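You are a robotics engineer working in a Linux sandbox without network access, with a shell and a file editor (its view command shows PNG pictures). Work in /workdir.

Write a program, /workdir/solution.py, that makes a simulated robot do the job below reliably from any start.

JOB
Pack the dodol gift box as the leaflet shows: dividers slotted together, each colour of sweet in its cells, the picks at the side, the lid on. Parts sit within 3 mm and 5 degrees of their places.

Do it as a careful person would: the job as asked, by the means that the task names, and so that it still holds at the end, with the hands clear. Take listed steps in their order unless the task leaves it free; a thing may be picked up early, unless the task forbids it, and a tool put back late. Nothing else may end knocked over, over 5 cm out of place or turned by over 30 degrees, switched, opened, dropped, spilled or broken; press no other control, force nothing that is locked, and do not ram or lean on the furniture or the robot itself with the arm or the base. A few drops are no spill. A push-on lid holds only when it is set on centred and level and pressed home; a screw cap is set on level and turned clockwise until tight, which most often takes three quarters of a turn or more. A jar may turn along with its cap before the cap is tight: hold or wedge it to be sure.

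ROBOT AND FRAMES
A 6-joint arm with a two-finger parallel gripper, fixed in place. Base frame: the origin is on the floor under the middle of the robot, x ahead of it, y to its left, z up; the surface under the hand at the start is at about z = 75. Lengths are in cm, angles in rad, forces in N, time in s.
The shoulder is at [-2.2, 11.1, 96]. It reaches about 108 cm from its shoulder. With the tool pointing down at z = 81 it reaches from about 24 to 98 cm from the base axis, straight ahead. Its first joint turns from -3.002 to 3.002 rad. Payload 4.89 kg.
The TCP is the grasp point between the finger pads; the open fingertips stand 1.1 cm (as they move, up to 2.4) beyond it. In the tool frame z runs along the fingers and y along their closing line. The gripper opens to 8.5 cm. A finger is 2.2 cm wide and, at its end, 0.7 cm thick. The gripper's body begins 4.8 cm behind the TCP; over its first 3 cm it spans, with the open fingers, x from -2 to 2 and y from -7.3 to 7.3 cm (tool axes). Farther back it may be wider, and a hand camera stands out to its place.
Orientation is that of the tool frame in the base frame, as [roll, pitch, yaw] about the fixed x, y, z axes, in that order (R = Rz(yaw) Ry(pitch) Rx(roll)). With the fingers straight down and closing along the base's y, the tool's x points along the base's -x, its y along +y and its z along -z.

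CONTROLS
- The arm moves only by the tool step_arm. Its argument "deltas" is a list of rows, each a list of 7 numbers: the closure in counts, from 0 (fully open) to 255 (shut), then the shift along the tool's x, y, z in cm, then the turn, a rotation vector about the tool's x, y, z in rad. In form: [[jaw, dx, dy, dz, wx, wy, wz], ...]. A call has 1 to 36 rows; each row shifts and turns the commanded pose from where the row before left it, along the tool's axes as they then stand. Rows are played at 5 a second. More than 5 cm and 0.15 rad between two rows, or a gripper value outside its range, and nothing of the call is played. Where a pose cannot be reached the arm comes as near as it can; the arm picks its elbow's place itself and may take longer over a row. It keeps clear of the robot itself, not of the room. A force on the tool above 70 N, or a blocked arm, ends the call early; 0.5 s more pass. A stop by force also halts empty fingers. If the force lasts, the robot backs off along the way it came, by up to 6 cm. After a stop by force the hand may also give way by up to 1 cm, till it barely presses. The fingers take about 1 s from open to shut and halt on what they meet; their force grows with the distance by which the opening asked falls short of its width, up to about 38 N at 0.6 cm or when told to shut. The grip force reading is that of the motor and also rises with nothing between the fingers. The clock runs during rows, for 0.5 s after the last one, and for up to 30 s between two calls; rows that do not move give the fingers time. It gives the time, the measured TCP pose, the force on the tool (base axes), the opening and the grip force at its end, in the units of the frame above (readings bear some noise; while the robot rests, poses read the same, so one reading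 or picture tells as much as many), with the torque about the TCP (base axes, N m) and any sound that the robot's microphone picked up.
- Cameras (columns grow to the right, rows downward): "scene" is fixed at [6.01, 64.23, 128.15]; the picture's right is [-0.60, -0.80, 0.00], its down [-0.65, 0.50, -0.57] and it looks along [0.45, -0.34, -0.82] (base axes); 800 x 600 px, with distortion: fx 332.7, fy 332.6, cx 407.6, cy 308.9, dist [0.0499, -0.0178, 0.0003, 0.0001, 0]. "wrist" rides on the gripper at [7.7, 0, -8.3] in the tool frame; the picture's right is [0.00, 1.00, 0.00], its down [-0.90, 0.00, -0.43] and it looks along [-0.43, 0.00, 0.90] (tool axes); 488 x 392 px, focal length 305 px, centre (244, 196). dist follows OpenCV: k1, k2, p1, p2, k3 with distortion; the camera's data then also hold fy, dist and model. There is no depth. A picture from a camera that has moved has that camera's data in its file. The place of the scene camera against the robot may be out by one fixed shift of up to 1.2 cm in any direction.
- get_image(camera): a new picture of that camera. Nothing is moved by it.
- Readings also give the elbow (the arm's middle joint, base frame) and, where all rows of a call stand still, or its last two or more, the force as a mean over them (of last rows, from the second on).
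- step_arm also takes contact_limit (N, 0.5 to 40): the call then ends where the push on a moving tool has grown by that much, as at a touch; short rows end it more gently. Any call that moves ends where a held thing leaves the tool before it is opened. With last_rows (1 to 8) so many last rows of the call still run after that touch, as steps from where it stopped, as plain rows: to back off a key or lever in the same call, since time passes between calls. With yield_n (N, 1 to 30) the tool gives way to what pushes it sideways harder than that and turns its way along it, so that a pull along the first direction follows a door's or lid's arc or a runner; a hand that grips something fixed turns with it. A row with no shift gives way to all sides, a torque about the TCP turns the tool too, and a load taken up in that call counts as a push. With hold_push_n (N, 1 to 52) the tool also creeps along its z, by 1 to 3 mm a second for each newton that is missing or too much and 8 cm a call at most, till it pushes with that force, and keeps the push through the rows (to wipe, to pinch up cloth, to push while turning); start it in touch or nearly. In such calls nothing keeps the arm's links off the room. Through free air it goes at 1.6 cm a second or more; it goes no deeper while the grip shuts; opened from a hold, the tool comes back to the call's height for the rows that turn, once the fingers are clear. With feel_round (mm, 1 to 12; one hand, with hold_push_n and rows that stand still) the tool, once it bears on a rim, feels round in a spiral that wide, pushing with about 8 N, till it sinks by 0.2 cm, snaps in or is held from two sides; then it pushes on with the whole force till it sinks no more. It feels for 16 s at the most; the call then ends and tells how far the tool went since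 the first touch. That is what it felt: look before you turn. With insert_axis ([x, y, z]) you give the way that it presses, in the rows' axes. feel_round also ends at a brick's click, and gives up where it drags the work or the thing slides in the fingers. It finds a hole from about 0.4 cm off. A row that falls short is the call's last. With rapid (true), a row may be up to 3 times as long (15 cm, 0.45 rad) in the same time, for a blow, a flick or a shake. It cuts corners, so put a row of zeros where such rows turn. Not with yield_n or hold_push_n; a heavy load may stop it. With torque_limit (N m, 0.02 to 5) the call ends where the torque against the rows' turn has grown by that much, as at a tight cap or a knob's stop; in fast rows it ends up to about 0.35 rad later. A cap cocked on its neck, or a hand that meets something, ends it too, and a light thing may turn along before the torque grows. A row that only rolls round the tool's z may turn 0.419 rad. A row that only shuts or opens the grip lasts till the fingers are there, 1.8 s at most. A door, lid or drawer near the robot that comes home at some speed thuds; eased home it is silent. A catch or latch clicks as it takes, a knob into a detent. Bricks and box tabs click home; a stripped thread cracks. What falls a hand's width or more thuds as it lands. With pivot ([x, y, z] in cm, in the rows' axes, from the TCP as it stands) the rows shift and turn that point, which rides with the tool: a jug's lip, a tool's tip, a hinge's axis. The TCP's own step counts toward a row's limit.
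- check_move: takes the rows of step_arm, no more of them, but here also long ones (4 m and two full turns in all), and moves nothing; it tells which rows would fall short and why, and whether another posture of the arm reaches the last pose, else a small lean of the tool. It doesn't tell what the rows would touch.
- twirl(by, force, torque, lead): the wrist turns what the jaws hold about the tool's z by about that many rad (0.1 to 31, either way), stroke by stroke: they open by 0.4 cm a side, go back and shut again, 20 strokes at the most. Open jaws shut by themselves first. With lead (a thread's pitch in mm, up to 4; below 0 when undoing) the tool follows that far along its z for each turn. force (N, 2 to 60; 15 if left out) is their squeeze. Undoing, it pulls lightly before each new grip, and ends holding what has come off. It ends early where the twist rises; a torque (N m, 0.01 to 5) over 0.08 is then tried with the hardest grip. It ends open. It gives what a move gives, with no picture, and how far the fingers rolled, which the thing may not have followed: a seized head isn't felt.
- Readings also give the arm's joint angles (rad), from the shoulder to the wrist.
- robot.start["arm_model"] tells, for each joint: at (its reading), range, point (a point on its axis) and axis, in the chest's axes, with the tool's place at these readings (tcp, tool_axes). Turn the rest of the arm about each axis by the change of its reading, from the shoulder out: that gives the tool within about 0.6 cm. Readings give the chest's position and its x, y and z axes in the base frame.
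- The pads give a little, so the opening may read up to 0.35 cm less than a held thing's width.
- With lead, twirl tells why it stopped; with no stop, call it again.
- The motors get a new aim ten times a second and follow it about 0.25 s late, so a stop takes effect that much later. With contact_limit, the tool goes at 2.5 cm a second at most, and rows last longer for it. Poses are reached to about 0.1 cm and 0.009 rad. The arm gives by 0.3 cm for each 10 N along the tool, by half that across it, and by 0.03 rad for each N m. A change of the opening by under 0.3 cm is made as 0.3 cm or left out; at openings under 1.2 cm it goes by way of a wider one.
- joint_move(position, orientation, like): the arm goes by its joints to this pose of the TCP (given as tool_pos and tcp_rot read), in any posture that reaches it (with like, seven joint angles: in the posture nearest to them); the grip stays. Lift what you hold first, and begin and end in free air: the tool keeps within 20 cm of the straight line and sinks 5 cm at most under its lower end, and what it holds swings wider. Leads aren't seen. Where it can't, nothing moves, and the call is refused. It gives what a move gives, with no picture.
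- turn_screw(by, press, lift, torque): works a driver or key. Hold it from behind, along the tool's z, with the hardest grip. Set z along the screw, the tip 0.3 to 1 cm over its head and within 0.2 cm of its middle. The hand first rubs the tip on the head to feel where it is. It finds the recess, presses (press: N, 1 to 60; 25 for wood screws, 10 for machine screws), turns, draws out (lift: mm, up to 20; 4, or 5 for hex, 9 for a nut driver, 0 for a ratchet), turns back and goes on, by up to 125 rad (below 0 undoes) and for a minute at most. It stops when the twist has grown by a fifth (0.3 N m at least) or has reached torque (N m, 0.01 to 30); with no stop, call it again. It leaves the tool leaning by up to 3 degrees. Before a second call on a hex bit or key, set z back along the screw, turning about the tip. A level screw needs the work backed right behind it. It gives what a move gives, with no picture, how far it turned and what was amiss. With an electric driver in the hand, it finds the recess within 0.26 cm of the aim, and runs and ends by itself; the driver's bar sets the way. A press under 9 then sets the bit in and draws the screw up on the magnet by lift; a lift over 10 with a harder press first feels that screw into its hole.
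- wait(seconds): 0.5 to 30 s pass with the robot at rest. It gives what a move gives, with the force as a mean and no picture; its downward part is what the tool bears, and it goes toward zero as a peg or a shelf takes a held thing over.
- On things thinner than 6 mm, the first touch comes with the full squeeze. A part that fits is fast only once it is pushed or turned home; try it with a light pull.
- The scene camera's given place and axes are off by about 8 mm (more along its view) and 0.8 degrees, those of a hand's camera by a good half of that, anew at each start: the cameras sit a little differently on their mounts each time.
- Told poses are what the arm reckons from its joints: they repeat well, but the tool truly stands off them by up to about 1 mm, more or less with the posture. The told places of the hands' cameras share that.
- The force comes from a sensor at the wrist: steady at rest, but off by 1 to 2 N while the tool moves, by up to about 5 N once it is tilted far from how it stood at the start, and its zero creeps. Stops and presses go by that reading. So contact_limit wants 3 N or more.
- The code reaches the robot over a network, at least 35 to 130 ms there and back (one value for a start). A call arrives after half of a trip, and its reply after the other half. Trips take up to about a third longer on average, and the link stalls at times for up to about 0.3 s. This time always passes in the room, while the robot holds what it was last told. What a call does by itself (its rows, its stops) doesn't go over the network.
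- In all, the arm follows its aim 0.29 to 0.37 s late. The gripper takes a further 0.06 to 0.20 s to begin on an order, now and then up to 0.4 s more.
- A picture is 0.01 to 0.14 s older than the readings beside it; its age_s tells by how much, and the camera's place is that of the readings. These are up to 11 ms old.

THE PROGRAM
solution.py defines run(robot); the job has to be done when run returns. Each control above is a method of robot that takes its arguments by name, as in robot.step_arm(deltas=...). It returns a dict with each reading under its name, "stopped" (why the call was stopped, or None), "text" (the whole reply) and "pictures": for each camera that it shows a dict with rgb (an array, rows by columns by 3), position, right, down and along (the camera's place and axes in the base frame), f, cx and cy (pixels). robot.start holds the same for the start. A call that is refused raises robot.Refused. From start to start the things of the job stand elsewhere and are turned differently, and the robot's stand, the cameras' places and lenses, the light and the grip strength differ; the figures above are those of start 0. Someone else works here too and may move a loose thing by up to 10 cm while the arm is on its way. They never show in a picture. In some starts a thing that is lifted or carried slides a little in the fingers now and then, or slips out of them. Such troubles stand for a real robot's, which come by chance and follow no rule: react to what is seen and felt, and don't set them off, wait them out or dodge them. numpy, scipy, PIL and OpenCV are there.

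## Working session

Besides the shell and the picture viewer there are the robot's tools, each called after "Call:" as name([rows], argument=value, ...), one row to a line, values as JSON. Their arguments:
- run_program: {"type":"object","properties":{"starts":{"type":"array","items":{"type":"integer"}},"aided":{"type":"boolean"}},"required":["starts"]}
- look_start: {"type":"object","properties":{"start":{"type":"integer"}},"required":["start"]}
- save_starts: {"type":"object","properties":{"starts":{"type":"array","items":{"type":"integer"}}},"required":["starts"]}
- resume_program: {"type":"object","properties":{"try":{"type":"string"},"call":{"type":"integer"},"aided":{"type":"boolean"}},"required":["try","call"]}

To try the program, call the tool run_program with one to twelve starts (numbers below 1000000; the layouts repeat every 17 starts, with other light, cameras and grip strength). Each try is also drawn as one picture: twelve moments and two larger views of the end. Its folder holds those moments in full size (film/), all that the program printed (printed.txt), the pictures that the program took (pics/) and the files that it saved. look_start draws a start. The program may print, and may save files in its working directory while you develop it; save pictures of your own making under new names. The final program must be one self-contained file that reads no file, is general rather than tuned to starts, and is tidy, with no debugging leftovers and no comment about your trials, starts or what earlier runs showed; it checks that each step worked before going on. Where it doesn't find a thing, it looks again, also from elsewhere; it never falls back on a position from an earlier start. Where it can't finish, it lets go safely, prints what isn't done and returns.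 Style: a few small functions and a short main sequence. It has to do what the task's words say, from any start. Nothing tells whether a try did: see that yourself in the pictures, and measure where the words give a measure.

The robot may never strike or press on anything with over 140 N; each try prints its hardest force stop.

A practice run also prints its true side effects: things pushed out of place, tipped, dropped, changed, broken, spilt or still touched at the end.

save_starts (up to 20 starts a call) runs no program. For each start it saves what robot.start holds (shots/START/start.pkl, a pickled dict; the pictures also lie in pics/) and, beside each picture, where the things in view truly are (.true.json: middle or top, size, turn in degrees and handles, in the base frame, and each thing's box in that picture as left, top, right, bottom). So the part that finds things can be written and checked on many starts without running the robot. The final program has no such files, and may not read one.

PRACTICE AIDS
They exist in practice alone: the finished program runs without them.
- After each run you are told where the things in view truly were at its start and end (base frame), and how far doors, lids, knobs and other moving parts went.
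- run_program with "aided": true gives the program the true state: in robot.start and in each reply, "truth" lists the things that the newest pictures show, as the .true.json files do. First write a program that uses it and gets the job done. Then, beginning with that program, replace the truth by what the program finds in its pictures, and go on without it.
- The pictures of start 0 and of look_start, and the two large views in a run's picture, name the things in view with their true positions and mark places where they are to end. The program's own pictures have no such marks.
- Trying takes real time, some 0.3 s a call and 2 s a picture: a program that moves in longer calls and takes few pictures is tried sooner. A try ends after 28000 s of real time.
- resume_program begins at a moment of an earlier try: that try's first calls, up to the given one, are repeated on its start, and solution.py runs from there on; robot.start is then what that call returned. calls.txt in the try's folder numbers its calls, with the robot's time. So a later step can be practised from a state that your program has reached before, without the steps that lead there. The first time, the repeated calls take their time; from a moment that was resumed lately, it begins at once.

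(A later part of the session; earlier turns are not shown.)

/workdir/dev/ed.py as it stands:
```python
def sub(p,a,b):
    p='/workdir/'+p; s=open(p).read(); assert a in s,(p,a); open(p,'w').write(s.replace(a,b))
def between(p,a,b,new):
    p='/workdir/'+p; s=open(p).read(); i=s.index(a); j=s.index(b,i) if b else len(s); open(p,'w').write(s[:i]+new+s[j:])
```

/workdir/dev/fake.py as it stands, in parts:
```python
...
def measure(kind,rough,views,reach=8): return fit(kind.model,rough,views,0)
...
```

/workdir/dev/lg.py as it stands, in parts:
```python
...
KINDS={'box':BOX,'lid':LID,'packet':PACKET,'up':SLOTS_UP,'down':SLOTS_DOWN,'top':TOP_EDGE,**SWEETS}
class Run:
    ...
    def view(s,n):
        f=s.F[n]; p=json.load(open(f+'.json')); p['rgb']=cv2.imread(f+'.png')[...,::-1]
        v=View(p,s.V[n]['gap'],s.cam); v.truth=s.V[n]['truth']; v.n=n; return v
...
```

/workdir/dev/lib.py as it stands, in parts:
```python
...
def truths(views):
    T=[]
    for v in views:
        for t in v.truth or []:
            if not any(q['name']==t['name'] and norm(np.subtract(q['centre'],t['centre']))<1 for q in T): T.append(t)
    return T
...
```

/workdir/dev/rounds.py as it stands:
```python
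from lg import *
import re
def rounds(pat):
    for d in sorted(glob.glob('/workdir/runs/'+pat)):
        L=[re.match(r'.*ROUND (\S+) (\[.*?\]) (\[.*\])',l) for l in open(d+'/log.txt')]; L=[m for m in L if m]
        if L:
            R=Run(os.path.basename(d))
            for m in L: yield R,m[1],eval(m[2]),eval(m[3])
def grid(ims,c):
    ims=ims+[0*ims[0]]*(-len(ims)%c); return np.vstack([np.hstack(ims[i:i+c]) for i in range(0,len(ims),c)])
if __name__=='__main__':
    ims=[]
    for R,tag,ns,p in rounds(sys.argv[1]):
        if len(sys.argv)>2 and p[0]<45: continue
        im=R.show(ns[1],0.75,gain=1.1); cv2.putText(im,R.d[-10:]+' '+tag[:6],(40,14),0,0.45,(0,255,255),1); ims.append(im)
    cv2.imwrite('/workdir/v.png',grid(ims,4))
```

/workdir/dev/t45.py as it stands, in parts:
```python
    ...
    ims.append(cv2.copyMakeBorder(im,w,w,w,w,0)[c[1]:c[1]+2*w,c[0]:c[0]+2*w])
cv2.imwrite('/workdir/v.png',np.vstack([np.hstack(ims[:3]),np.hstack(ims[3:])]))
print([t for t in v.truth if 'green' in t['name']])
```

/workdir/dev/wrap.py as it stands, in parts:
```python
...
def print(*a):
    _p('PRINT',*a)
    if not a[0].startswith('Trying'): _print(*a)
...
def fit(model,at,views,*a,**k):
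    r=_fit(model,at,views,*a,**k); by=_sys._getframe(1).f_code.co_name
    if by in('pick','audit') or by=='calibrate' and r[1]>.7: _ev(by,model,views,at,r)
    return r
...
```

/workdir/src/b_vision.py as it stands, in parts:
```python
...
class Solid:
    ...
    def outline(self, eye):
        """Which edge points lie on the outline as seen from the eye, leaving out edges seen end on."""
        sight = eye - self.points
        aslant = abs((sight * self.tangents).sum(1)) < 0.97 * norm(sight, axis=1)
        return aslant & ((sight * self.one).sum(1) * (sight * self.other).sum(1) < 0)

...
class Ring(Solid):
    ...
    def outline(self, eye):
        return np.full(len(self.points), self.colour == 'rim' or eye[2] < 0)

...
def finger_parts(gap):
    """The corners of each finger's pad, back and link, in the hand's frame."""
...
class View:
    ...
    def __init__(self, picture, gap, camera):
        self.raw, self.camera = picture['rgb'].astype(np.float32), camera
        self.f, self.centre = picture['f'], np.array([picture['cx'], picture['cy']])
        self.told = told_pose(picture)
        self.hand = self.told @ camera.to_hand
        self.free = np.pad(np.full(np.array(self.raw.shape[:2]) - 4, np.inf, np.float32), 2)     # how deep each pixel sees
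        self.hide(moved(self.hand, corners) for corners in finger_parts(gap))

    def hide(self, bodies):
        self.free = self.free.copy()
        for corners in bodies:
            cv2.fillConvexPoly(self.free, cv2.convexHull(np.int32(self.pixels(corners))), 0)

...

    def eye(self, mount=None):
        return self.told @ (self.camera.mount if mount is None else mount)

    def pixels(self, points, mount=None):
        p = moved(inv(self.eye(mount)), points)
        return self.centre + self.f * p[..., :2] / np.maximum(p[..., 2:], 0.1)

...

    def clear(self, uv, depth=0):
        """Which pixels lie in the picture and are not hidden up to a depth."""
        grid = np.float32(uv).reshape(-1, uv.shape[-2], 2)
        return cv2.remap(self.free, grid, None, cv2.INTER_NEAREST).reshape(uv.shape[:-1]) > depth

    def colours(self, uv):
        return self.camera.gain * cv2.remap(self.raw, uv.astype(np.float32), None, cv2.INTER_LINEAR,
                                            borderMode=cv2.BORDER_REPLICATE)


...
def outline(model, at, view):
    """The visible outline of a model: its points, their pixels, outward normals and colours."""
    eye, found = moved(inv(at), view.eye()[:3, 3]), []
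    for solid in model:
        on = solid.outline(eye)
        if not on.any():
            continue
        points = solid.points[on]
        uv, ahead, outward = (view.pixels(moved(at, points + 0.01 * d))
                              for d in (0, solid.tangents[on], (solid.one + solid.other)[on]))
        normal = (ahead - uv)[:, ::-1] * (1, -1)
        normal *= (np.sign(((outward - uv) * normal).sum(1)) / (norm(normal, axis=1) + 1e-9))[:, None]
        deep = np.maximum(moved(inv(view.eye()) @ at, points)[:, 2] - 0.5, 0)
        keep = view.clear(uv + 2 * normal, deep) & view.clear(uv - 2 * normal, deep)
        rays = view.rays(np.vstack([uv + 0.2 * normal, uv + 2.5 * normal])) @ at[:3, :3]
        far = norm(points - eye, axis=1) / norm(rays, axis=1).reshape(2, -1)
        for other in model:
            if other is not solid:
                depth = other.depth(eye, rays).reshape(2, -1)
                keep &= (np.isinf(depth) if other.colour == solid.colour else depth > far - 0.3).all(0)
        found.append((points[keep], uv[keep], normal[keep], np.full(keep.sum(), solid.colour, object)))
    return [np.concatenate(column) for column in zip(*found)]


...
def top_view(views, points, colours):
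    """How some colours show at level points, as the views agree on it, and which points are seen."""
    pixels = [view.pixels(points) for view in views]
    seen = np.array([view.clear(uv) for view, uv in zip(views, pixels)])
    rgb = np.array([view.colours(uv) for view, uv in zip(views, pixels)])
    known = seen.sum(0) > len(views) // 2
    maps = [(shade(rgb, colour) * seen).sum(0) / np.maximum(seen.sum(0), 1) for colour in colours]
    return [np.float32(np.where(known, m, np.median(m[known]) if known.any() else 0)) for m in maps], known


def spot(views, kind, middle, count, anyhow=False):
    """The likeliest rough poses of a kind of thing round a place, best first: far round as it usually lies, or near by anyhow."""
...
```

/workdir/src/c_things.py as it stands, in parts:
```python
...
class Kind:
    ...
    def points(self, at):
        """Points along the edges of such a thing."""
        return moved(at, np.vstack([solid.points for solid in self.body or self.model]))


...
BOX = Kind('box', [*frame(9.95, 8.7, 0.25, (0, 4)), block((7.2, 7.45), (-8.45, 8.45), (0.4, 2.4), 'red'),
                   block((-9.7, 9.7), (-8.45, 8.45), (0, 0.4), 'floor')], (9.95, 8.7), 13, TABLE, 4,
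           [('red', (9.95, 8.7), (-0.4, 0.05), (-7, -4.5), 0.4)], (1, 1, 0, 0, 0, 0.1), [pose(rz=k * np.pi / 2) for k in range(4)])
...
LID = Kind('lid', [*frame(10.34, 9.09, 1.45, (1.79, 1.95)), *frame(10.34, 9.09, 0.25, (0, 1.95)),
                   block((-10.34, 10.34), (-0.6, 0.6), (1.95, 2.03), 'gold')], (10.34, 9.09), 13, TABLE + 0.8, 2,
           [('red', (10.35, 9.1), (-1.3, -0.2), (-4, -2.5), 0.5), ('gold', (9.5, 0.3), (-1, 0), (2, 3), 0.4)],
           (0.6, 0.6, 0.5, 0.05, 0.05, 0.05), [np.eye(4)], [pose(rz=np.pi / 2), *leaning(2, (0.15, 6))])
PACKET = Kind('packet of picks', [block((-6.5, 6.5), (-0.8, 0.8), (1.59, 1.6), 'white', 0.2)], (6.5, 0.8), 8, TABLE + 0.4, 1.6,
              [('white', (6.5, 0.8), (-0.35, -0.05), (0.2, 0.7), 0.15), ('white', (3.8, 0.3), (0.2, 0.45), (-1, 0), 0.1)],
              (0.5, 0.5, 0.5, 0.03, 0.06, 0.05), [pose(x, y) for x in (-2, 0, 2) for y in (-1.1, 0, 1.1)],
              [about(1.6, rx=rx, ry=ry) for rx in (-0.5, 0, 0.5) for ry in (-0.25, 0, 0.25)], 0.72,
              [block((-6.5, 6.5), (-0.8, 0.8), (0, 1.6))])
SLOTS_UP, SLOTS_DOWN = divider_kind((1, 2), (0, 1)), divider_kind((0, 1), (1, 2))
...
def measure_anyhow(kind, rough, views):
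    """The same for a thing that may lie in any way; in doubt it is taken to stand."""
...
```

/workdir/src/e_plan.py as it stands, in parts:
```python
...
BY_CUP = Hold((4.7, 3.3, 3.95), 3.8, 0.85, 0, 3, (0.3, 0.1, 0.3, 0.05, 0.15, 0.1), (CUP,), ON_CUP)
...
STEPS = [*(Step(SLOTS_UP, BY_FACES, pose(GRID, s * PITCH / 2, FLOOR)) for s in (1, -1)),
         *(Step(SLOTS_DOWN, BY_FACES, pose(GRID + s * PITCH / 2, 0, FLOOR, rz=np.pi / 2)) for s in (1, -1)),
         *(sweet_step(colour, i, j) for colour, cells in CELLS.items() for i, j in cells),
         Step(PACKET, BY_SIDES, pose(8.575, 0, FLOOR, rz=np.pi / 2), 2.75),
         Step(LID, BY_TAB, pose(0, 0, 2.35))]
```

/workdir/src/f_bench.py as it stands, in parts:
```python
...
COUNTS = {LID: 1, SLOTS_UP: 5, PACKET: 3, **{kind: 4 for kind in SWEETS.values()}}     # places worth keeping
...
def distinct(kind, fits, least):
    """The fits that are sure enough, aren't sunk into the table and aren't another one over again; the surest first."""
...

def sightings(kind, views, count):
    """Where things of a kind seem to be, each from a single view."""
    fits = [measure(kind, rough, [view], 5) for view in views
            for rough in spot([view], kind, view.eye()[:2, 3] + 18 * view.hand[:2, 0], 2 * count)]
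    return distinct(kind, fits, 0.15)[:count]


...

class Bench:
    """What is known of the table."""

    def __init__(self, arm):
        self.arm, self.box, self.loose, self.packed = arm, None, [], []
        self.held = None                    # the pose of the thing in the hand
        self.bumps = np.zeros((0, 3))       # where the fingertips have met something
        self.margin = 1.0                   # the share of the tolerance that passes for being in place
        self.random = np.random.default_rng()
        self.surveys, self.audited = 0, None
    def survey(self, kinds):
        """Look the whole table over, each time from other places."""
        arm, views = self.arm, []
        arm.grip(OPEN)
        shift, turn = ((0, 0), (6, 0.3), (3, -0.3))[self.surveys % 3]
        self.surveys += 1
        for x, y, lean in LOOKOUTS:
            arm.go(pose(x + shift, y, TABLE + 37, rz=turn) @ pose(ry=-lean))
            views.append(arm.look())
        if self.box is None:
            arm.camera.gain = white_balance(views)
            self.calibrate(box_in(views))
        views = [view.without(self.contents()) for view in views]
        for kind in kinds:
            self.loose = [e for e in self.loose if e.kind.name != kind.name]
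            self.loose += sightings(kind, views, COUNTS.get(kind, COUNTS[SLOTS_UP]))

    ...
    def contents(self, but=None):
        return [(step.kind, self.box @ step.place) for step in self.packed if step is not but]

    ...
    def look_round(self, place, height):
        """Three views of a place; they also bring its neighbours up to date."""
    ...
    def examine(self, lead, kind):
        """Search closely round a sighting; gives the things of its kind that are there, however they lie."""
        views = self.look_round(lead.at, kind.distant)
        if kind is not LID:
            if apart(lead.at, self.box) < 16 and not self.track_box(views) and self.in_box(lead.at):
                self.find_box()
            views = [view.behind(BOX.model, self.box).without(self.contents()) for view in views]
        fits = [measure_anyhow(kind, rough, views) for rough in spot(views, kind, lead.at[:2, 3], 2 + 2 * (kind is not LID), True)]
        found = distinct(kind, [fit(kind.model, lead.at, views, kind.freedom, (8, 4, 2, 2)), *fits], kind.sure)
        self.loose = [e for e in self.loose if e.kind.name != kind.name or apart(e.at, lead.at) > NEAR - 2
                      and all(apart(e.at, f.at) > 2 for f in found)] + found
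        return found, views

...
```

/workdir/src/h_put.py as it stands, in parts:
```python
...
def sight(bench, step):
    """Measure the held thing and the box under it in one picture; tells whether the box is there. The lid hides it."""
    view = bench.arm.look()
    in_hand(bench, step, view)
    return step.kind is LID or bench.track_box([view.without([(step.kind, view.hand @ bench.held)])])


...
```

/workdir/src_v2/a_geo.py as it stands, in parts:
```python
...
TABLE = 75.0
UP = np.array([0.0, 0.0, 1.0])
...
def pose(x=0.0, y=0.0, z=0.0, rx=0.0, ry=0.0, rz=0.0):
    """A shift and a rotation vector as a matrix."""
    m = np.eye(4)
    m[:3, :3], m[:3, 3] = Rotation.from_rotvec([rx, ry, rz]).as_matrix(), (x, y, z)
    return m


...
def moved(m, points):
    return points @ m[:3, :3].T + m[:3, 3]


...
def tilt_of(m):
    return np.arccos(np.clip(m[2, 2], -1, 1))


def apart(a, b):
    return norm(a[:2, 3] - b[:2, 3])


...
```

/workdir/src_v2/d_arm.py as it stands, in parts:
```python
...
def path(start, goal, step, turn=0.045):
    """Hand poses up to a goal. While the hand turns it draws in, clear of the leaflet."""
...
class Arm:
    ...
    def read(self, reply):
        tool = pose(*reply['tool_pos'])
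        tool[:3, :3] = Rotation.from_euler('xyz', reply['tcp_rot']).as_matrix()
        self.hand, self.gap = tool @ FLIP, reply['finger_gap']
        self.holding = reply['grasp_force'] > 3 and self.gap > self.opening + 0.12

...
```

```bash
cd /workdir/dev; rm -f ../v.png; cat > t46.py <<'E'
from lg import *
ims=[]
for d in sorted(glob.glob('/workdir/runs/033_*'))+sorted(glob.glob('/workdir/runs/036_start1[01][0-69]'))[1:]:
    R=Run(os.path.basename(d)); ns=list(R.V)[:6]; box=[e for e in R.ev if e['by']=='calibrate'][0]['at']
    xs=np.arange(110,25,-1/3.); ys=np.arange(70,-45,-1/3.); X,Y=np.meshgrid(xs,ys,indexing='ij'); P=np.dstack([X,Y,75+0*X])
    im=np.zeros((*X.shape,3))
    for n in ns:
        v=R.view(n); uv=v.pixels(P); ok=v.clear(uv); im[ok]=v.colours(uv)[ok]
    im=np.uint8(np.clip(im,0,255))[...,::-1].copy()
    px=lambda x,y:(int((70-y)*3),int((110-x)*3))
    cv2.line(im,px(box[0,3]+13,box[1,3]-25),px(box[0,3]+13,box[1,3]+25),(0,0,255),1)
    cv2.putText(im,d[-3:]+f' {box[0,3]:.0f},{box[1,3]:.0f}',(3,250),0,0.5,(0,255,255),1); ims.append(im)
while len(ims)%4: ims.append(0*im)
cv2.imwrite('/workdir/v.png',np.vstack([np.hstack(ims[k:k+4]) for k in range(0,len(ims),4)]))
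E
OMP_NUM_THREADS=1 python3 t46.py; python3 - <<'E'
import re
box=None
for l in open('/workdir/layouts.txt'):
    if l.startswith('=='): n=l.split()[1]; box=None; continue
    c=eval(re.search(r'\[.*?\]',l)[0])
    if 'red gift' in l: box=c; print('\n',n,box[:2],end=' ')
    elif box and c[0]-box[0]>8: print(l.split()[0],round(c[0]-box[0]),round(c[1]-box[1]),end='; ')
E
cat t39.py | head -40
```

```text
 0 [61.3, 11.0] brown 12 41; green 11 28; purple 9 15; 
 1 [60.8, 13.2] brown 14 41; green 11 29; purple 13 20; 
 2 [68.0, 15.9] brown 18 36; brown 11 36; green 20 26; green 11 28; purple 18 19; purple 9 13; window 12 -32; 
 3 [75.8, 5.9] green 9 35; 
 4 [72.7, 26.4] brown 9 40; green 10 31; purple 11 20; 
 5 [53.3, 20.2] brown 18 40; brown 11 40; green 19 34; green 12 31; purple 17 3; purple 11 18; window 12 -32; 
 6 [74.3, 27.0] 
 7 [70.4, 28.9] brown 13 37; green 14 29; purple 8 18; 
 8 [67.4, 19.1] brown 12 44; purple 10 21; 
 9 [63.8, 13.7] brown 9 40; 
 10 [66.9, 11.8] brown 10 37; green 11 29; purple 10 15; 
 11 [59.0, 12.2] green 15 29; purple 15 20; 
 12 [60.8, 22.0] brown 16 41; brown 9 42; green 18 30; green 10 35; purple 15 21; 
 13 [59.5, 15.7] brown 16 36; green 14 25; purple 14 18; 
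 14 [59.4, 17.9] brown 12 43; green 13 36; purple 13 23; 
 16 [74.6, 12.3] brown 11 40; green 14 33; purple 10 16; from rounds import *
for d in sorted(glob.glob('/workdir/runs/036_*'))[int(sys.argv[1])::2]:
    R=Run(os.path.basename(d)); log=open(d+'/log.txt').read()
    n0=int(re.search(r'\[(\d+)\] work_on ======= #13',log)[1])
    e=[e for e in R.ev if e['by']=='track_box' and e['n']>n0][0]; box=e['at']
    views=[R.view(n).behind(BOX.model,box).without([(s.kind,box@s.place) for s in STEPS[:13]]) for n in e['views']]
    s=''
    for kind in (PACKET,SLOTS_UP,SWEETS['brown'],SWEETS['purple']):
        fits=[measure_anyhow(kind,r,views) for r in spot(views,kind,box[:2,3],4,True)]
        if kind is PACKET: fits+=[fit(kind.model,box@pose(x,y,z,rz=t),views,kind.freedom,(8,4,2,2)) for x,y,z,t in ((8.5,0,.4,np.pi/2),(0,-3.5,.4,0),(6,0,.4,np.pi/2))]
        s+=f' {kind.name[:5]} '+','.join(f'{f[1]:.2f}' for f in fits)
    print(d[-3:],s,flush=True)
```

View /workdir/v.png

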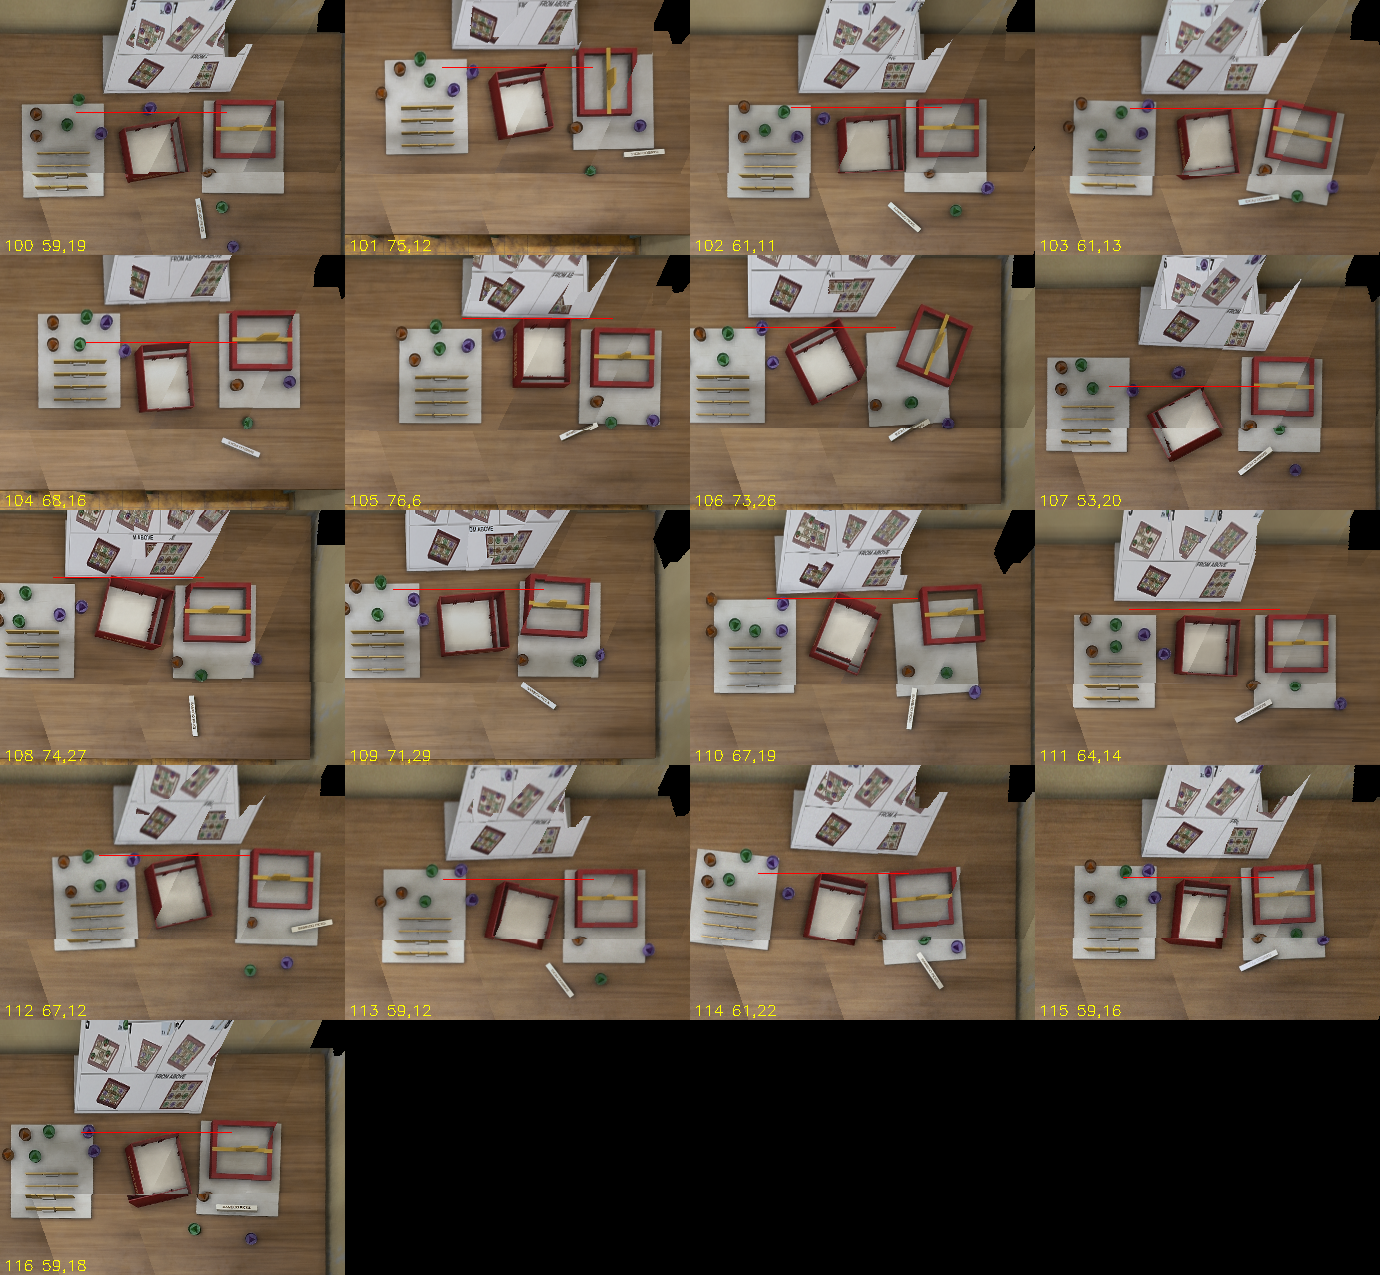

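```bash
cd /workdir; rm -rf src_v3; cp -r src src_v3; PYTHONPATH=dev python3 - <<'E'
from ed import *
p='src/b_vision.py'
between(p,'        self.hide(moved(self.hand, corners)','    def eye(self','''        self.free[self.covered(moved(self.hand, corners) for corners in finger_parts(gap))] = 0

    def covered(self, bodies):
        """The pixels of some convex bodies, given by their corners."""
        mask = np.zeros(self.free.shape, np.uint8)
        for corners in bodies:
            cv2.fillConvexPoly(mask, cv2.convexHull(np.int32(self.pixels(corners))), 1)
        return mask > 0

    def behind(self, solids, at):
        """This view with what lies behind some solids hidden."""
        view, uv = copy(self), np.indices(self.free.shape)[::-1].reshape(2, -1).T
        eye, rays = moved(inv(at), self.eye()[:3, 3]), self.rays(uv) @ at[:3, :3]
        for solid in solids:
            view.free = np.minimum(view.free, np.float32(solid.depth(eye, rays)).reshape(self.free.shape))
        return view

    def without(self, things):
        """This view with some things hidden, given as kinds and poses; what lies on top of them stays in sight."""
        view = copy(self)
        view.free = self.free.copy()
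        for kind, at in things:
            mask = self.covered(moved(at, solid.corners) for solid in kind.model)
            drop = self.eye()[2, 3] - kind.points(at)[:, 2].max() - 0.8
            view.free[mask] = np.minimum(view.free[mask], drop / abs(self.rays(np.argwhere(mask)[:, ::-1])[:, 2]))
        return view

''')
sub(p,'''    def clear(self, uv, depth=0):
        """Which pixels lie in the picture and are not hidden up to a depth."""
        grid = np.float32(uv).reshape(-1, uv.shape[-2], 2)
        return cv2.remap(self.free, grid, None, cv2.INTER_NEAREST).reshape(uv.shape[:-1]) > depth
''','''    def clear(self, uv, points):
        """Which pixels lie in the picture and are not hidden up to the depth of some points."""
        grid, depth = np.float32(uv).reshape(-1, uv.shape[-2], 2), moved(inv(self.eye()), points)[..., 2]
        return cv2.remap(self.free, grid, None, cv2.INTER_NEAREST).reshape(depth.shape) > np.maximum(depth - 0.5, 0)
''')
sub(p,'''        deep = np.maximum(moved(inv(view.eye()) @ at, points)[:, 2] - 0.5, 0)
        keep = view.clear(uv + 2 * normal, deep) & view.clear(uv - 2 * normal, deep)
''','''        keep = view.clear(uv + 2 * normal, moved(at, points)) & view.clear(uv - 2 * normal, moved(at, points))
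''')
sub(p,'view.clear(uv) for view, uv in','view.clear(uv, points) for view, uv in')
p='src/f_bench.py'
sub(p,'''def sightings(kind, views, count):
    """Where things of a kind seem to be, each from a single view."""
    fits = [measure(kind, rough, [view], 5) for view in views
            for rough in spot([view], kind, view.eye()[:2, 3] + 18 * view.hand[:2, 0], 2 * count)]
''','''def sightings(kind, views, count, farthest=np.inf):
    """Where things of a kind seem to be, each from a single view."""
    fits = [measure(kind, rough, [view], 5) for view in views
            for rough in spot([view], kind, view.eye()[:2, 3] + 18 * view.hand[:2, 0], 2 * count) if rough[0, 3] < farthest]
''')
sub(p,'''class Bench:
''','''def leaflet_in(views, box):
    """How far ahead the table ends at the white foot of the leaflet, whose pictures are not to be taken for things."""
    x, y = np.meshgrid(box[0, 3] + np.arange(12, 32, 0.5), box[1, 3] + np.arange(-8, 9))
    maps = [top_view([view], np.dstack([x, y, TABLE + 0 * x]), ['white']) for view in views]
    white = np.any([(bright > np.log(150)) & known for (bright,), known in maps], 0)
    return x[0, white.mean(0) > 0.6].min(initial=x.max())


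class Bench:
''')
sub(p,'''        views = [view.without(self.contents()) for view in views]
        for kind in kinds:
''','''        views, farthest = [view.without(self.contents()) for view in views], leaflet_in(views, self.box) + 4
        for kind in kinds:
''')
sub(p,"COUNTS.get(kind, COUNTS[SLOTS_UP]))","COUNTS.get(kind, COUNTS[SLOTS_UP]), farthest)")
sub(p,'''        views = self.look_round(lead.at, kind.distant)
        if kind is not LID:
''','''        try:
            views = self.look_round(lead.at, kind.distant)
        finally:
            self.loose.remove(lead)
        if kind is not LID:
''')
E
grep -n "hide\|\.clear(" src/*.py; cd dev; cat > t47.py <<'E'
from lg import *
for d in sorted(glob.glob('/workdir/runs/03[3679]_*')):
    R=Run(os.path.basename(d)); ns=list(R.V)[:6]; box=[e for e in R.ev if e['by']=='calibrate'][0]['at']; views=[R.view(n) for n in ns]
    x, y = np.meshgrid(box[0, 3] + np.arange(12, 32, 1), box[1, 3] + np.arange(-8, 9))
    maps = [top_view([view], np.dstack([x, y, TABLE + 0 * x]), ['white']) for view in views]
    b=np.max([np.exp(m[0][0])*m[1] for m in maps],0)
    print(d[-12:],int(d.split('start')[1])%17,f'{leaflet_in(views,box)-box[0,3]:.1f}',np.int32(np.median(b,0)))
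E
OMP_NUM_THREADS=1 python3 t47.py
```

```text
src/b_vision.py:176:        keep = view.clear(uv + 2 * normal, moved(at, points)) & view.clear(uv - 2 * normal, moved(at, points))
src/b_vision.py:268:    seen = np.array([view.clear(uv, points) for view, uv in zip(views, pixels)])
src/f_bench.py:182:        if step.kind is LID:    # it hides the box, but can't be down on it without being centred
src/h_put.py:47:    """Measure the held thing and the box under it in one picture; tells whether the box is there. The lid hides it."""
033_start100 15 20.0 [ 83  88  97  98 102 104 102  89 170 184 197 200 200 201 200 200 201 202 202 202]
033_start101 16 19.5 [ 63  96 101 106 109 108 101 100 189 193 201 201 203 203 199 199 197 198 198 197]
033_start102 0 18.5 [ 87  99 104 107 100  86 134 184 194 197 199 200 202 202 201 202 202 203 202 203]
033_start103 1 18.0 [ 84  94  99 104  97  87 174 186 191 196 199 202 203 203 204 205 205 203 187 206]
033_start104 2 26.5 [ 57 107 109 113 114 109 108 105 106 112 111 114 107  97 136 192 192 206 208 202]
033_start105 3 15.0 [ 59  68 154 157 169 185 193 199 200 200 202 203 203 203 207 204 204 206 205 205]
033_start106 4 17.0 [ 96  98 102  95  84 182 192 209 208 208 210 212 212 212 213 200 201 202 202 203]
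033_start107 5 26.0 [101  97  96 103  98  95  94  94  95 100 104 101  95  82 189 193 198 196 200 201]
033_start108 6 13.5 [ 85 132 162 179 189 200 200 203 204 204 204 204 205 204 205 200 176 205 206 202]
036_start105 3 15.0 [ 59  66 146 158 171 183 193 200 201 201 202 202 203 203 208 204 204 205 205 205]
036_start109 7 19.5 [103 105 110 113 112 107  98  92 196 201 205 205 206 207 206 206 203 204 202 202]
036_start110 8 16.0 [ 89  92  93  83 181 191 198 199 201 203 202 202 202 203 204 206 206 198 201 201]
036_start111 9 16.5 [102 102  96  86 126 188 198 194 194 195 195 195 195 197 197 200 199 204 200 199]
036_start112 10 17.0 [ 80  99 103  96  88 174 187 203 205 203 204 205 203 204 202 202 201 202 201 204]
036_start113 11 20.5 [ 94  99 101 108 111 112 109 100  93 183 196 206 207 208 207 209 207 207 208 208]
036_start114 12 21.0 [ 94 102 100 102 100 100  99  99  93 186 192 199 200 199 197 198 199 200 199 203]
036_start115 13 20.0 [ 81  88  96 104 105 101  93  79 192 192 198 200 197 199 199 196 196 202 202 203]
036_start116 14 20.0 [ 84  98 100 107 106 108 104  86 197 188 200 203 202 203 203 203 203 202 219 206]
037_start105 3 15.0 [ 58  66 150 160 171 184 196 201 200 201 202 202 204 203 207 204 205 206 205 205]
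037_start109 7 19.5 [101 104 109 113 112 108  97  93 196 201 205 206 206 211 207 206 206 206 204 202]
037_start113 11 20.5 [ 95  99 101 105 111 113 109 101  91 182 195 205 207 208 208 208 209 208 208 208]
037_start116 14 20.0 [ 82 102 101 103 108 109 107  90 203 196 193 199 200 201 200 200 201 203 210 204]
039_start119 0 18.5 [100 105 109 112 107  96 122 184 204 202 204 205 204 203 203 203 202 202 203 202]
039_start122 3 13.5 [ 63 114 151 174 185 198 207 210 210 211 212 211 212 211 210 210 196 204 200 199]
039_start127 8 16.0 [ 93  95  95  84 187 192 199 204 206 207 206 207 207 208 208 211 206 194 207 203]
039_start132 13 20.0 [ 83  89  97 106 107 106 100  86 186 199 207 205 207 207 203 199 200 205 209 209]
039_start133 14 20.0 [ 91  99 100 106 110 111 107  93 194 204 191 202 193 196 195 194 196 196 216 205]
039_start134 15 20.5 [ 86  92  98 100 104 108 103  92 136 188 203 203 200 201 202 203 204 204 205 206]
```

```bash
cd /workdir/dev; cat > t48.py <<'E'
from lg import *
import re
TN={'packet':'bamboo','up':'slotted','down':'slotted','brown':'brown','green':'green','purple':'purple'}
def err(n,at,T):
    c=moved(at,np.array([0,0,{'packet':.8,'up':1,'down':1}.get(n,1.5)])); return min([norm(c-q['centre']) for q in T if q['name'].startswith(TN[n])],default=99)
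for d in sorted(glob.glob('/workdir/runs/'+sys.argv[1]))[int(sys.argv[2])::2]:
    R=Run(os.path.basename(d)); due=0
    for l in open(d+'/log.txt'):
        m=re.search(r'work_on ======= #(\d+)',l)
        if m: due=int(m[1]); top=max(due,top) if due else 0
        m=re.match(r'\[(\d+)\] examine (\w+) lead (\S+),(\S+),(\S+) y(\S+) t\S+ \S+ (\[.*?\]):',l)
        if not m or m[2]=='lid': continue
        n=int(m[1]); kind=KINDS[m[2]]; lead=pose(float(m[3]),float(m[4]),75+float(m[5]),rz=np.radians(float(m[6])))
        box=[e for e in R.ev if e['by'] in('track_box','calibrate') and e['n']<=n and e['sure']>.35][-1]['at']
        if apart(lead,box)>15: continue
        views=[R.view(k) for k in eval(m[7])]; T=truths(views)
        packed=[s for k,s in enumerate(STEPS[:14]) if k!=due and k<top and err({SLOTS_UP:'up',SLOTS_DOWN:'down',PACKET:'packet'}.get(s.kind,s.kind.name.split()[0]),box@s.place,T)<.6]
        t=time.time(); views=[v.behind(BOX.model,box).without([(s.kind,box@s.place) for s in packed]) for v in views]
        fits=[measure_anyhow(kind,r,views) for r in spot(views,kind,lead[:2,3],4,True)]
        found=distinct(kind,[fit(kind.model,lead,views,kind.freedom,(8,4,2,2)),*fits],kind.sure)
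        old=[(e['sure'],err(m[2],e['at'],T)) for e in R.fits(n,'examine')]; new=[(e.sure,err(m[2],e.at,T)) for e in found]
        f=lambda L:' '.join(f'{a:.2f}/{b:.2f}' for a,b in L)
        flag='' if len(old)==len(new) and all(b<.6 for a,b in new) else '  <<<'
        print(d[-12:],n,m[2],'old',f(old),'| new',f(new),flag,flush=True)
E
(OMP_NUM_THREADS=1 python3 t48.py '039_*' 0 > o1.txt &  OMP_NUM_THREADS=1 python3 t48.py '039_*' 1 > o2.txt; wait); cat o1.txt o2.txt
```

```text
039_start119 108 up old 0.72/0.13 | new 0.72/0.14 
039_start119 142 up old 0.76/0.21 | new 0.76/0.21 
039_start119 333 brown old 0.65/0.19 | new 0.65/0.19 
039_start119 349 brown old 0.61/0.17 | new 0.61/0.17 
039_start119 419 brown old 0.59/0.16 | new 0.59/0.16 
039_start119 436 brown old 0.63/0.18 | new 0.63/0.18 0.55/1.43   <<<
039_start119 505 brown old 0.63/0.17 | new 0.63/0.17 
039_start119 538 green old  | new  
039_start119 609 green old  | new 0.62/0.18   <<<
039_start119 666 green old 0.63/0.18 | new 0.62/0.18 0.61/0.17 0.52/1.47   <<<
039_start119 685 green old 0.62/0.16 | new 0.63/0.13 0.62/0.16 0.59/1.01   <<<
039_start127 68 up old  | new  
039_start127 102 up old 0.85/0.21 | new 0.85/0.21 
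039_start127 471 brown old 0.75/0.10 | new 0.75/0.10 0.53/0.94   <<<
039_start127 491 brown old 0.73/0.14 | new 0.74/0.15 
039_start127 555 brown old 0.77/0.12 | new 0.77/0.12 0.51/0.88   <<<
039_start127 573 brown old 0.76/0.17 | new 0.76/0.17 0.51/0.90 0.49/1.78   <<<
039_start127 606 green old 0.75/0.17 | new 0.75/0.17 
039_start127 624 green old 0.74/0.17 | new 0.74/0.17 
039_start127 719 green old 0.82/0.18 0.52/9.77 | new 0.82/0.18 0.52/9.08   <<<
039_start127 805 purple old 0.67/0.11 | new 0.67/0.10 
039_start127 825 purple old 0.72/0.17 | new 0.72/0.17 
039_start127 858 purple old 0.70/0.14 | new 0.70/0.14 
039_start127 874 purple old 0.72/0.09 | new 0.72/0.09 
039_start127 936 green old 0.75/0.14 0.51/10.11 | new 0.75/0.13   <<<
039_start127 959 green old 0.74/0.13 0.49/10.10 | new 0.75/0.13 0.49/10.32   <<<
039_start133 97 up old 0.76/0.16 | new 0.76/0.16 0.69/0.37   <<<
039_start133 218 brown old 0.75/0.17 | new 0.76/0.17 
039_start133 255 brown old 0.76/0.12 | new 0.76/0.12 
039_start133 273 brown old 0.73/0.16 | new 0.73/0.16 
039_start133 337 brown old 0.69/0.15 | new 0.70/0.15 0.50/1.43   <<<
039_start133 422 brown old 0.78/0.16 | new 0.78/0.16 
039_start133 438 brown old 0.78/0.19 | new 0.78/0.19 0.47/1.56   <<<
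039_start133 471 green old 0.78/0.14 | new 0.78/0.14 
039_start133 492 green old 0.77/0.12 | new 0.77/0.12 
039_start133 509 green old 0.75/0.19 | new 0.75/0.19 
039_start133 530 green old 0.75/0.17 | new 0.75/0.17 
039_start133 551 green old 0.74/0.13 | new 0.74/0.13 
039_start133 786 purple old 0.75/0.14 | new 0.75/0.14 
039_start133 802 purple old 0.72/0.10 | new 0.72/0.10 
039_start133 833 purple old 0.80/0.20 | new 0.80/0.20 
039_start133 924 brown old 0.78/0.17 0.76/0.14 0.50/2.94 | new 0.78/0.17 0.69/0.83   <<<
039_start133 940 brown old 0.76/0.12 0.74/0.15 0.48/2.46 | new 0.53/0.12   <<<
039_start133 949 brown old 0.78/0.22 0.76/0.15 | new 0.76/0.15 0.66/0.36 
039_start133 965 brown old 0.78/0.22 0.75/0.19 | new 0.77/0.59 0.75/0.19 
039_start133 974 brown old 0.78/0.21 | new 0.78/0.21 0.48/1.14   <<<
039_start133 990 brown old 0.76/0.12 | new 0.77/0.12 0.57/0.41 0.50/0.60   <<<
039_start133 999 purple old 0.72/0.18 | new 0.73/0.18 
039_start122 342 brown old 0.66/0.10 | new 0.66/0.10 
039_start122 358 brown old 0.68/0.19 | new 0.68/0.19 
039_start122 412 brown old 0.67/0.13 | new 0.66/0.13 0.52/0.78   <<<
039_start122 499 brown old 0.65/0.24 | new 0.65/0.24 
039_start122 516 brown old 0.63/0.19 | new 0.62/0.19 
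039_start122 568 green old 0.61/0.14 | new 0.61/0.14 
039_start122 670 green old 0.65/0.15 | new 0.66/0.16 
039_start122 788 purple old 0.58/0.23 | new 0.58/0.23 
039_start122 804 purple old 0.57/0.10 | new 0.57/0.10 
039_start122 849 purple old 0.57/0.13 | new 0.57/0.13 
039_start122 911 down old  | new  
039_start122 967 down old 0.90/0.19 | new 0.90/0.20 
039_start122 1036 purple old 0.60/0.14 | new 0.60/0.14 
039_start122 1052 purple old 0.59/0.17 | new 0.59/0.17 
039_start122 1116 brown old 0.60/0.15 | new 0.60/0.15 0.58/0.74   <<<
039_start122 1134 brown old 0.62/0.19 | new 0.69/0.60 0.62/0.19 0.52/1.56   <<<
039_start132 190 down old 0.89/0.14 0.62/5.80 | new 0.90/0.14   <<<
039_start132 209 down old 0.88/0.14 | new 0.88/0.14 
039_start132 289 brown old 0.79/0.11 | new 0.79/0.11 
039_start132 306 brown old 0.80/0.17 | new 0.80/0.17 
039_start132 339 brown old 0.82/0.16 | new 0.82/0.16 
039_start132 356 brown old 0.80/0.15 | new 0.80/0.15 0.50/0.39   <<<
039_start132 433 green old 0.71/0.24 | new 0.70/0.25 
039_start132 544 green old 0.83/0.19 | new 0.83/0.19 0.64/0.47   <<<
039_start132 564 green old 0.80/0.20 | new 0.80/0.20 0.48/0.39   <<<
039_start132 617 green old 0.58/1.30 | new 0.60/0.21 0.53/2.84   <<<
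039_start132 735 purple old 0.63/1.13 | new 0.80/0.22 
039_start132 864 purple old 0.74/0.17 | new 0.74/0.17 0.49/0.90 0.49/3.11   <<<
039_start132 880 purple old 0.76/0.20 | new 0.76/0.20 0.52/1.73 0.51/0.61   <<<
039_start132 898 down old  | new 0.82/0.27   <<<
039_start132 963 down old 0.87/0.26 | new 0.87/0.30 
039_start132 1030 brown old 0.81/0.14 | new 0.81/0.14 0.60/0.69 0.55/0.44   <<<
039_start132 1048 brown old 0.81/0.18 0.47/3.45 | new 0.81/0.18 0.64/0.57 
039_start132 1083 packet old 0.95/0.20 | new 0.95/0.20 
039_start132 1099 packet old 0.95/0.15 | new 0.95/0.15 
039_start132 1115 packet old 0.95/0.24 | new 0.95/0.24 
039_start132 1133 purple old 0.75/0.19 | new 0.75/0.18 0.51/2.56   <<<
039_start132 1149 purple old 0.79/0.20 | new 0.80/0.20 0.46/2.14   <<<
039_start134 183 down old 0.69/0.17 | new 0.70/0.20 
039_start134 313 brown old 0.81/0.17 | new 0.82/0.17 0.47/0.91   <<<
039_start134 329 brown old 0.78/0.18 | new 0.78/0.18 
039_start134 575 green old 0.63/0.20 | new 0.63/0.21 0.47/4.09   <<<
039_start134 640 green old 0.75/0.18 | new 0.75/0.19 
039_start134 661 green old 0.80/0.22 | new 0.80/0.22 0.47/1.70 0.47/2.72   <<<
039_start134 729 purple old 0.82/0.16 0.70/0.17 | new 0.81/0.16 0.70/0.17 
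039_start134 745 purple old 0.83/0.16 0.73/0.16 | new 0.83/0.16 0.73/0.16 
039_start134 870 purple old 0.81/0.13 0.51/10.68 | new 0.81/0.13 0.52/10.46   <<<
```

```bash
cd /workdir/dev; python3 - <<'E'
s=open('t48.py').read()
s=s.replace("t=time.time(); views=","t=time.time(); bare=[v.behind(BOX.model,box) for v in views]; views=")
s=s[:s.index("        old=[")]+'''        for e in found:
            c=moved(e.at,1.3*UP); dist=min([norm(c-moved(box@s.place,1.3*UP)) for s in packed if s.hold is BY_CUP],default=99)
            vis=sum(len(outline(kind.model,e.at,v)[0]) for v in views)/sum(len(outline(kind.model,e.at,v)[0]) for v in bare)
            s2=fit(kind.model,e.at,bare,(.01,)*2+(0,)*4,(2,))[1]
            print(d[-3:],n,m[2],f'sure {e.sure:.2f} bare {s2:.2f} err {err(m[2],e.at,T):.2f} dist {dist:.1f} vis {vis:.2f} tilt {np.degrees(tilt_of(e.at)):.0f} z {c[2]-75:.1f}',flush=True)
'''
open('t49.py','w').write(s)
E
(OMP_NUM_THREADS=1 python3 t49.py '039_*' 0 > o1.txt &  OMP_NUM_THREADS=1 python3 t49.py '039_*' 1 > o2.txt; wait); cat o1.txt o2.txt | sort -k13,13n | awk '$13<0.8 || $9>0.35'
```

```text
132 898 down sure 0.82 bare 0.45 err 0.27 dist 2.5 vis 0.00 tilt 158 z 1.0
133 990 brown sure 0.50 bare 0.59 err 0.60 dist 0.3 vis 0.02 tilt 135 z 1.4
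122 1134 brown sure 0.69 bare 0.39 err 0.60 dist 0.3 vis 0.04 tilt 173 z 1.5
132 1030 brown sure 0.60 bare 0.44 err 0.69 dist 0.4 vis 0.05 tilt 126 z 1.3
122 412 brown sure 0.52 bare 0.43 err 0.78 dist 0.4 vis 0.07 tilt 176 z 1.3
133 990 brown sure 0.57 bare 0.43 err 0.41 dist 0.1 vis 0.11 tilt 108 z 1.7
122 1116 brown sure 0.58 bare 0.48 err 0.74 dist 0.4 vis 0.12 tilt 141 z 1.4
132 564 green sure 0.48 bare 0.47 err 0.39 dist 0.1 vis 0.12 tilt 150 z 1.7
133 924 brown sure 0.69 bare 0.41 err 0.83 dist 0.6 vis 0.12 tilt 17 z 2.2
133 940 brown sure 0.53 bare 0.51 err 0.12 dist 0.3 vis 0.12 tilt 11 z 1.8
133 97 up sure 0.69 bare 0.62 err 0.37 dist 99.0 vis 0.12 tilt 8 z 1.4
132 544 green sure 0.64 bare 0.44 err 0.47 dist 0.1 vis 0.13 tilt 133 z 1.7
133 949 brown sure 0.66 bare 0.51 err 0.36 dist 0.4 vis 0.13 tilt 12 z 2.0
134 313 brown sure 0.47 bare 0.37 err 0.91 dist 0.6 vis 0.16 tilt 132 z 1.9
133 965 brown sure 0.77 bare 0.53 err 0.59 dist 0.3 vis 0.18 tilt 151 z 1.6
133 974 brown sure 0.48 bare 0.37 err 1.14 dist 1.2 vis 0.18 tilt 142 z 1.9
132 1030 brown sure 0.55 bare 0.45 err 0.44 dist 0.2 vis 0.19 tilt 126 z 1.8
132 1048 brown sure 0.64 bare 0.37 err 0.57 dist 0.3 vis 0.21 tilt 125 z 1.9
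132 356 brown sure 0.50 bare 0.45 err 0.39 dist 0.2 vis 0.21 tilt 134 z 1.9
132 1149 purple sure 0.46 bare 0.40 err 2.14 dist 2.0 vis 0.24 tilt 23 z 2.8
119 685 green sure 0.59 bare 0.44 err 1.01 dist 1.4 vis 0.25 tilt 133 z 2.2
132 880 purple sure 0.51 bare 0.40 err 0.61 dist 0.6 vis 0.26 tilt 124 z 2.0
133 337 brown sure 0.50 bare 0.33 err 1.43 dist 1.4 vis 0.26 tilt 124 z 2.2
127 573 brown sure 0.49 bare 0.35 err 1.78 dist 1.9 vis 0.31 tilt 124 z 1.5
132 880 purple sure 0.52 bare 0.42 err 1.73 dist 1.8 vis 0.36 tilt 153 z 2.3
119 436 brown sure 0.55 bare 0.39 err 1.43 dist 1.7 vis 0.38 tilt 143 z 2.5
127 555 brown sure 0.51 bare 0.45 err 0.88 dist 1.3 vis 0.44 tilt 161 z 2.9
127 573 brown sure 0.51 bare 0.47 err 0.90 dist 1.3 vis 0.44 tilt 158 z 2.9
134 661 green sure 0.47 bare 0.36 err 1.70 dist 1.8 vis 0.44 tilt 79 z 2.7
119 666 green sure 0.52 bare 0.43 err 1.47 dist 1.7 vis 0.45 tilt 154 z 2.5
132 864 purple sure 0.49 bare 0.45 err 0.90 dist 1.2 vis 0.47 tilt 154 z 2.7
122 1134 brown sure 0.52 bare 0.41 err 1.56 dist 1.8 vis 0.50 tilt 145 z 2.9
127 471 brown sure 0.53 bare 0.45 err 0.94 dist 1.3 vis 0.50 tilt 162 z 2.9
132 1133 purple sure 0.51 bare 0.47 err 2.56 dist 2.7 vis 0.53 tilt 91 z 3.4
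132 617 green sure 0.53 bare 0.45 err 2.84 dist 2.9 vis 0.64 tilt 173 z 3.0
133 438 brown sure 0.47 bare 0.43 err 1.56 dist 1.8 vis 0.65 tilt 154 z 3.2
132 339 brown sure 0.82 bare 0.80 err 0.16 dist 7.3 vis 0.70 tilt 0 z 1.8
132 1030 brown sure 0.81 bare 0.83 err 0.14 dist 5.3 vis 0.73 tilt 0 z 1.8
122 670 green sure 0.66 bare 0.58 err 0.16 dist 7.0 vis 0.76 tilt 143 z 1.8
133 492 green sure 0.77 bare 0.78 err 0.12 dist 7.4 vis 0.76 tilt 1 z 1.7
134 313 brown sure 0.82 bare 0.83 err 0.17 dist 7.6 vis 0.76 tilt 1 z 1.8
133 924 brown sure 0.78 bare 0.79 err 0.17 dist 5.1 vis 0.77 tilt 1 z 1.7
134 661 green sure 0.47 bare 0.45 err 2.72 dist 3.1 vis 0.88 tilt 157 z 3.5
132 864 purple sure 0.49 bare 0.45 err 3.11 dist 3.3 vis 0.90 tilt 131 z 4.1
134 575 green sure 0.47 bare 0.47 err 4.09 dist 4.5 vis 0.98 tilt 114 z 5.0
127 719 green sure 0.52 bare 0.52 err 9.08 dist 17.9 vis 1.00 tilt 71 z 4.9
127 959 green sure 0.49 bare 0.50 err 10.32 dist 13.7 vis 1.00 tilt 99 z 5.3
134 870 purple sure 0.52 bare 0.53 err 10.46 dist 19.2 vis 1.00 tilt 135 z 3.9
```

```bash
cd /workdir; grep -h "examine" runs/03[3679]_*/log.txt | python3 -c "
import sys,re,collections,numpy as np
D=collections.defaultdict(list)
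for l in sys.stdin:
    m=re.match(r'\[\d+\] examine (\w+)',l)
    if not m: continue
    for t,s,a,b,c in re.findall(r't(\d+) (\d\.\d\d) <err (\S+) (\S+) (\S+) ',l):
        e=np.linalg.norm([float(a),float(b),float(c)]); k={'brown':'sweet','green':'sweet','purple':'sweet','down':'up'}.get(m[1],m[1])
        D[k,e<.7].append(float(s))
for k in sorted(D): print(k,len(D[k]),sorted(D[k])[:25] if k[1] else sorted(D[k]))
"
```

```text
('lid', np.True_) 29 [0.87, 0.87, 0.87, 0.88, 0.88, 0.89, 0.89, 0.9, 0.9, 0.9, 0.9, 0.91, 0.91, 0.91, 0.91, 0.92, 0.92, 0.92, 0.92, 0.92, 0.92, 0.92, 0.92, 0.92, 0.93]
('packet', np.False_) 1 [0.78]
('packet', np.True_) 37 [0.91, 0.92, 0.93, 0.93, 0.94, 0.94, 0.95, 0.95, 0.95, 0.95, 0.95, 0.95, 0.95, 0.96, 0.96, 0.96, 0.96, 0.96, 0.96, 0.96, 0.96, 0.96, 0.96, 0.96, 0.96]
('sweet', np.False_) 13 [0.46, 0.47, 0.48, 0.49, 0.5, 0.5, 0.51, 0.51, 0.52, 0.52, 0.56, 0.58, 0.63]
('sweet', np.True_) 536 [0.46, 0.5, 0.55, 0.56, 0.56, 0.56, 0.56, 0.56, 0.57, 0.57, 0.57, 0.57, 0.57, 0.57, 0.57, 0.58, 0.58, 0.58, 0.58, 0.58, 0.58, 0.58, 0.58, 0.58, 0.59]
('up', np.False_) 34 [0.58, 0.58, 0.59, 0.59, 0.6, 0.6, 0.61, 0.61, 0.62, 0.62, 0.62, 0.63, 0.63, 0.63, 0.63, 0.63, 0.63, 0.65, 0.65, 0.65, 0.65, 0.65, 0.66, 0.66, 0.66, 0.66, 0.66, 0.66, 0.67, 0.68, 0.69, 0.69, 0.71, 0.72]
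('up', np.True_) 250 [0.63, 0.63, 0.63, 0.63, 0.63, 0.64, 0.64, 0.64, 0.64, 0.65, 0.65, 0.65, 0.65, 0.66, 0.66, 0.66, 0.66, 0.66, 0.66, 0.66, 0.66, 0.66, 0.66, 0.66, 0.66]
```

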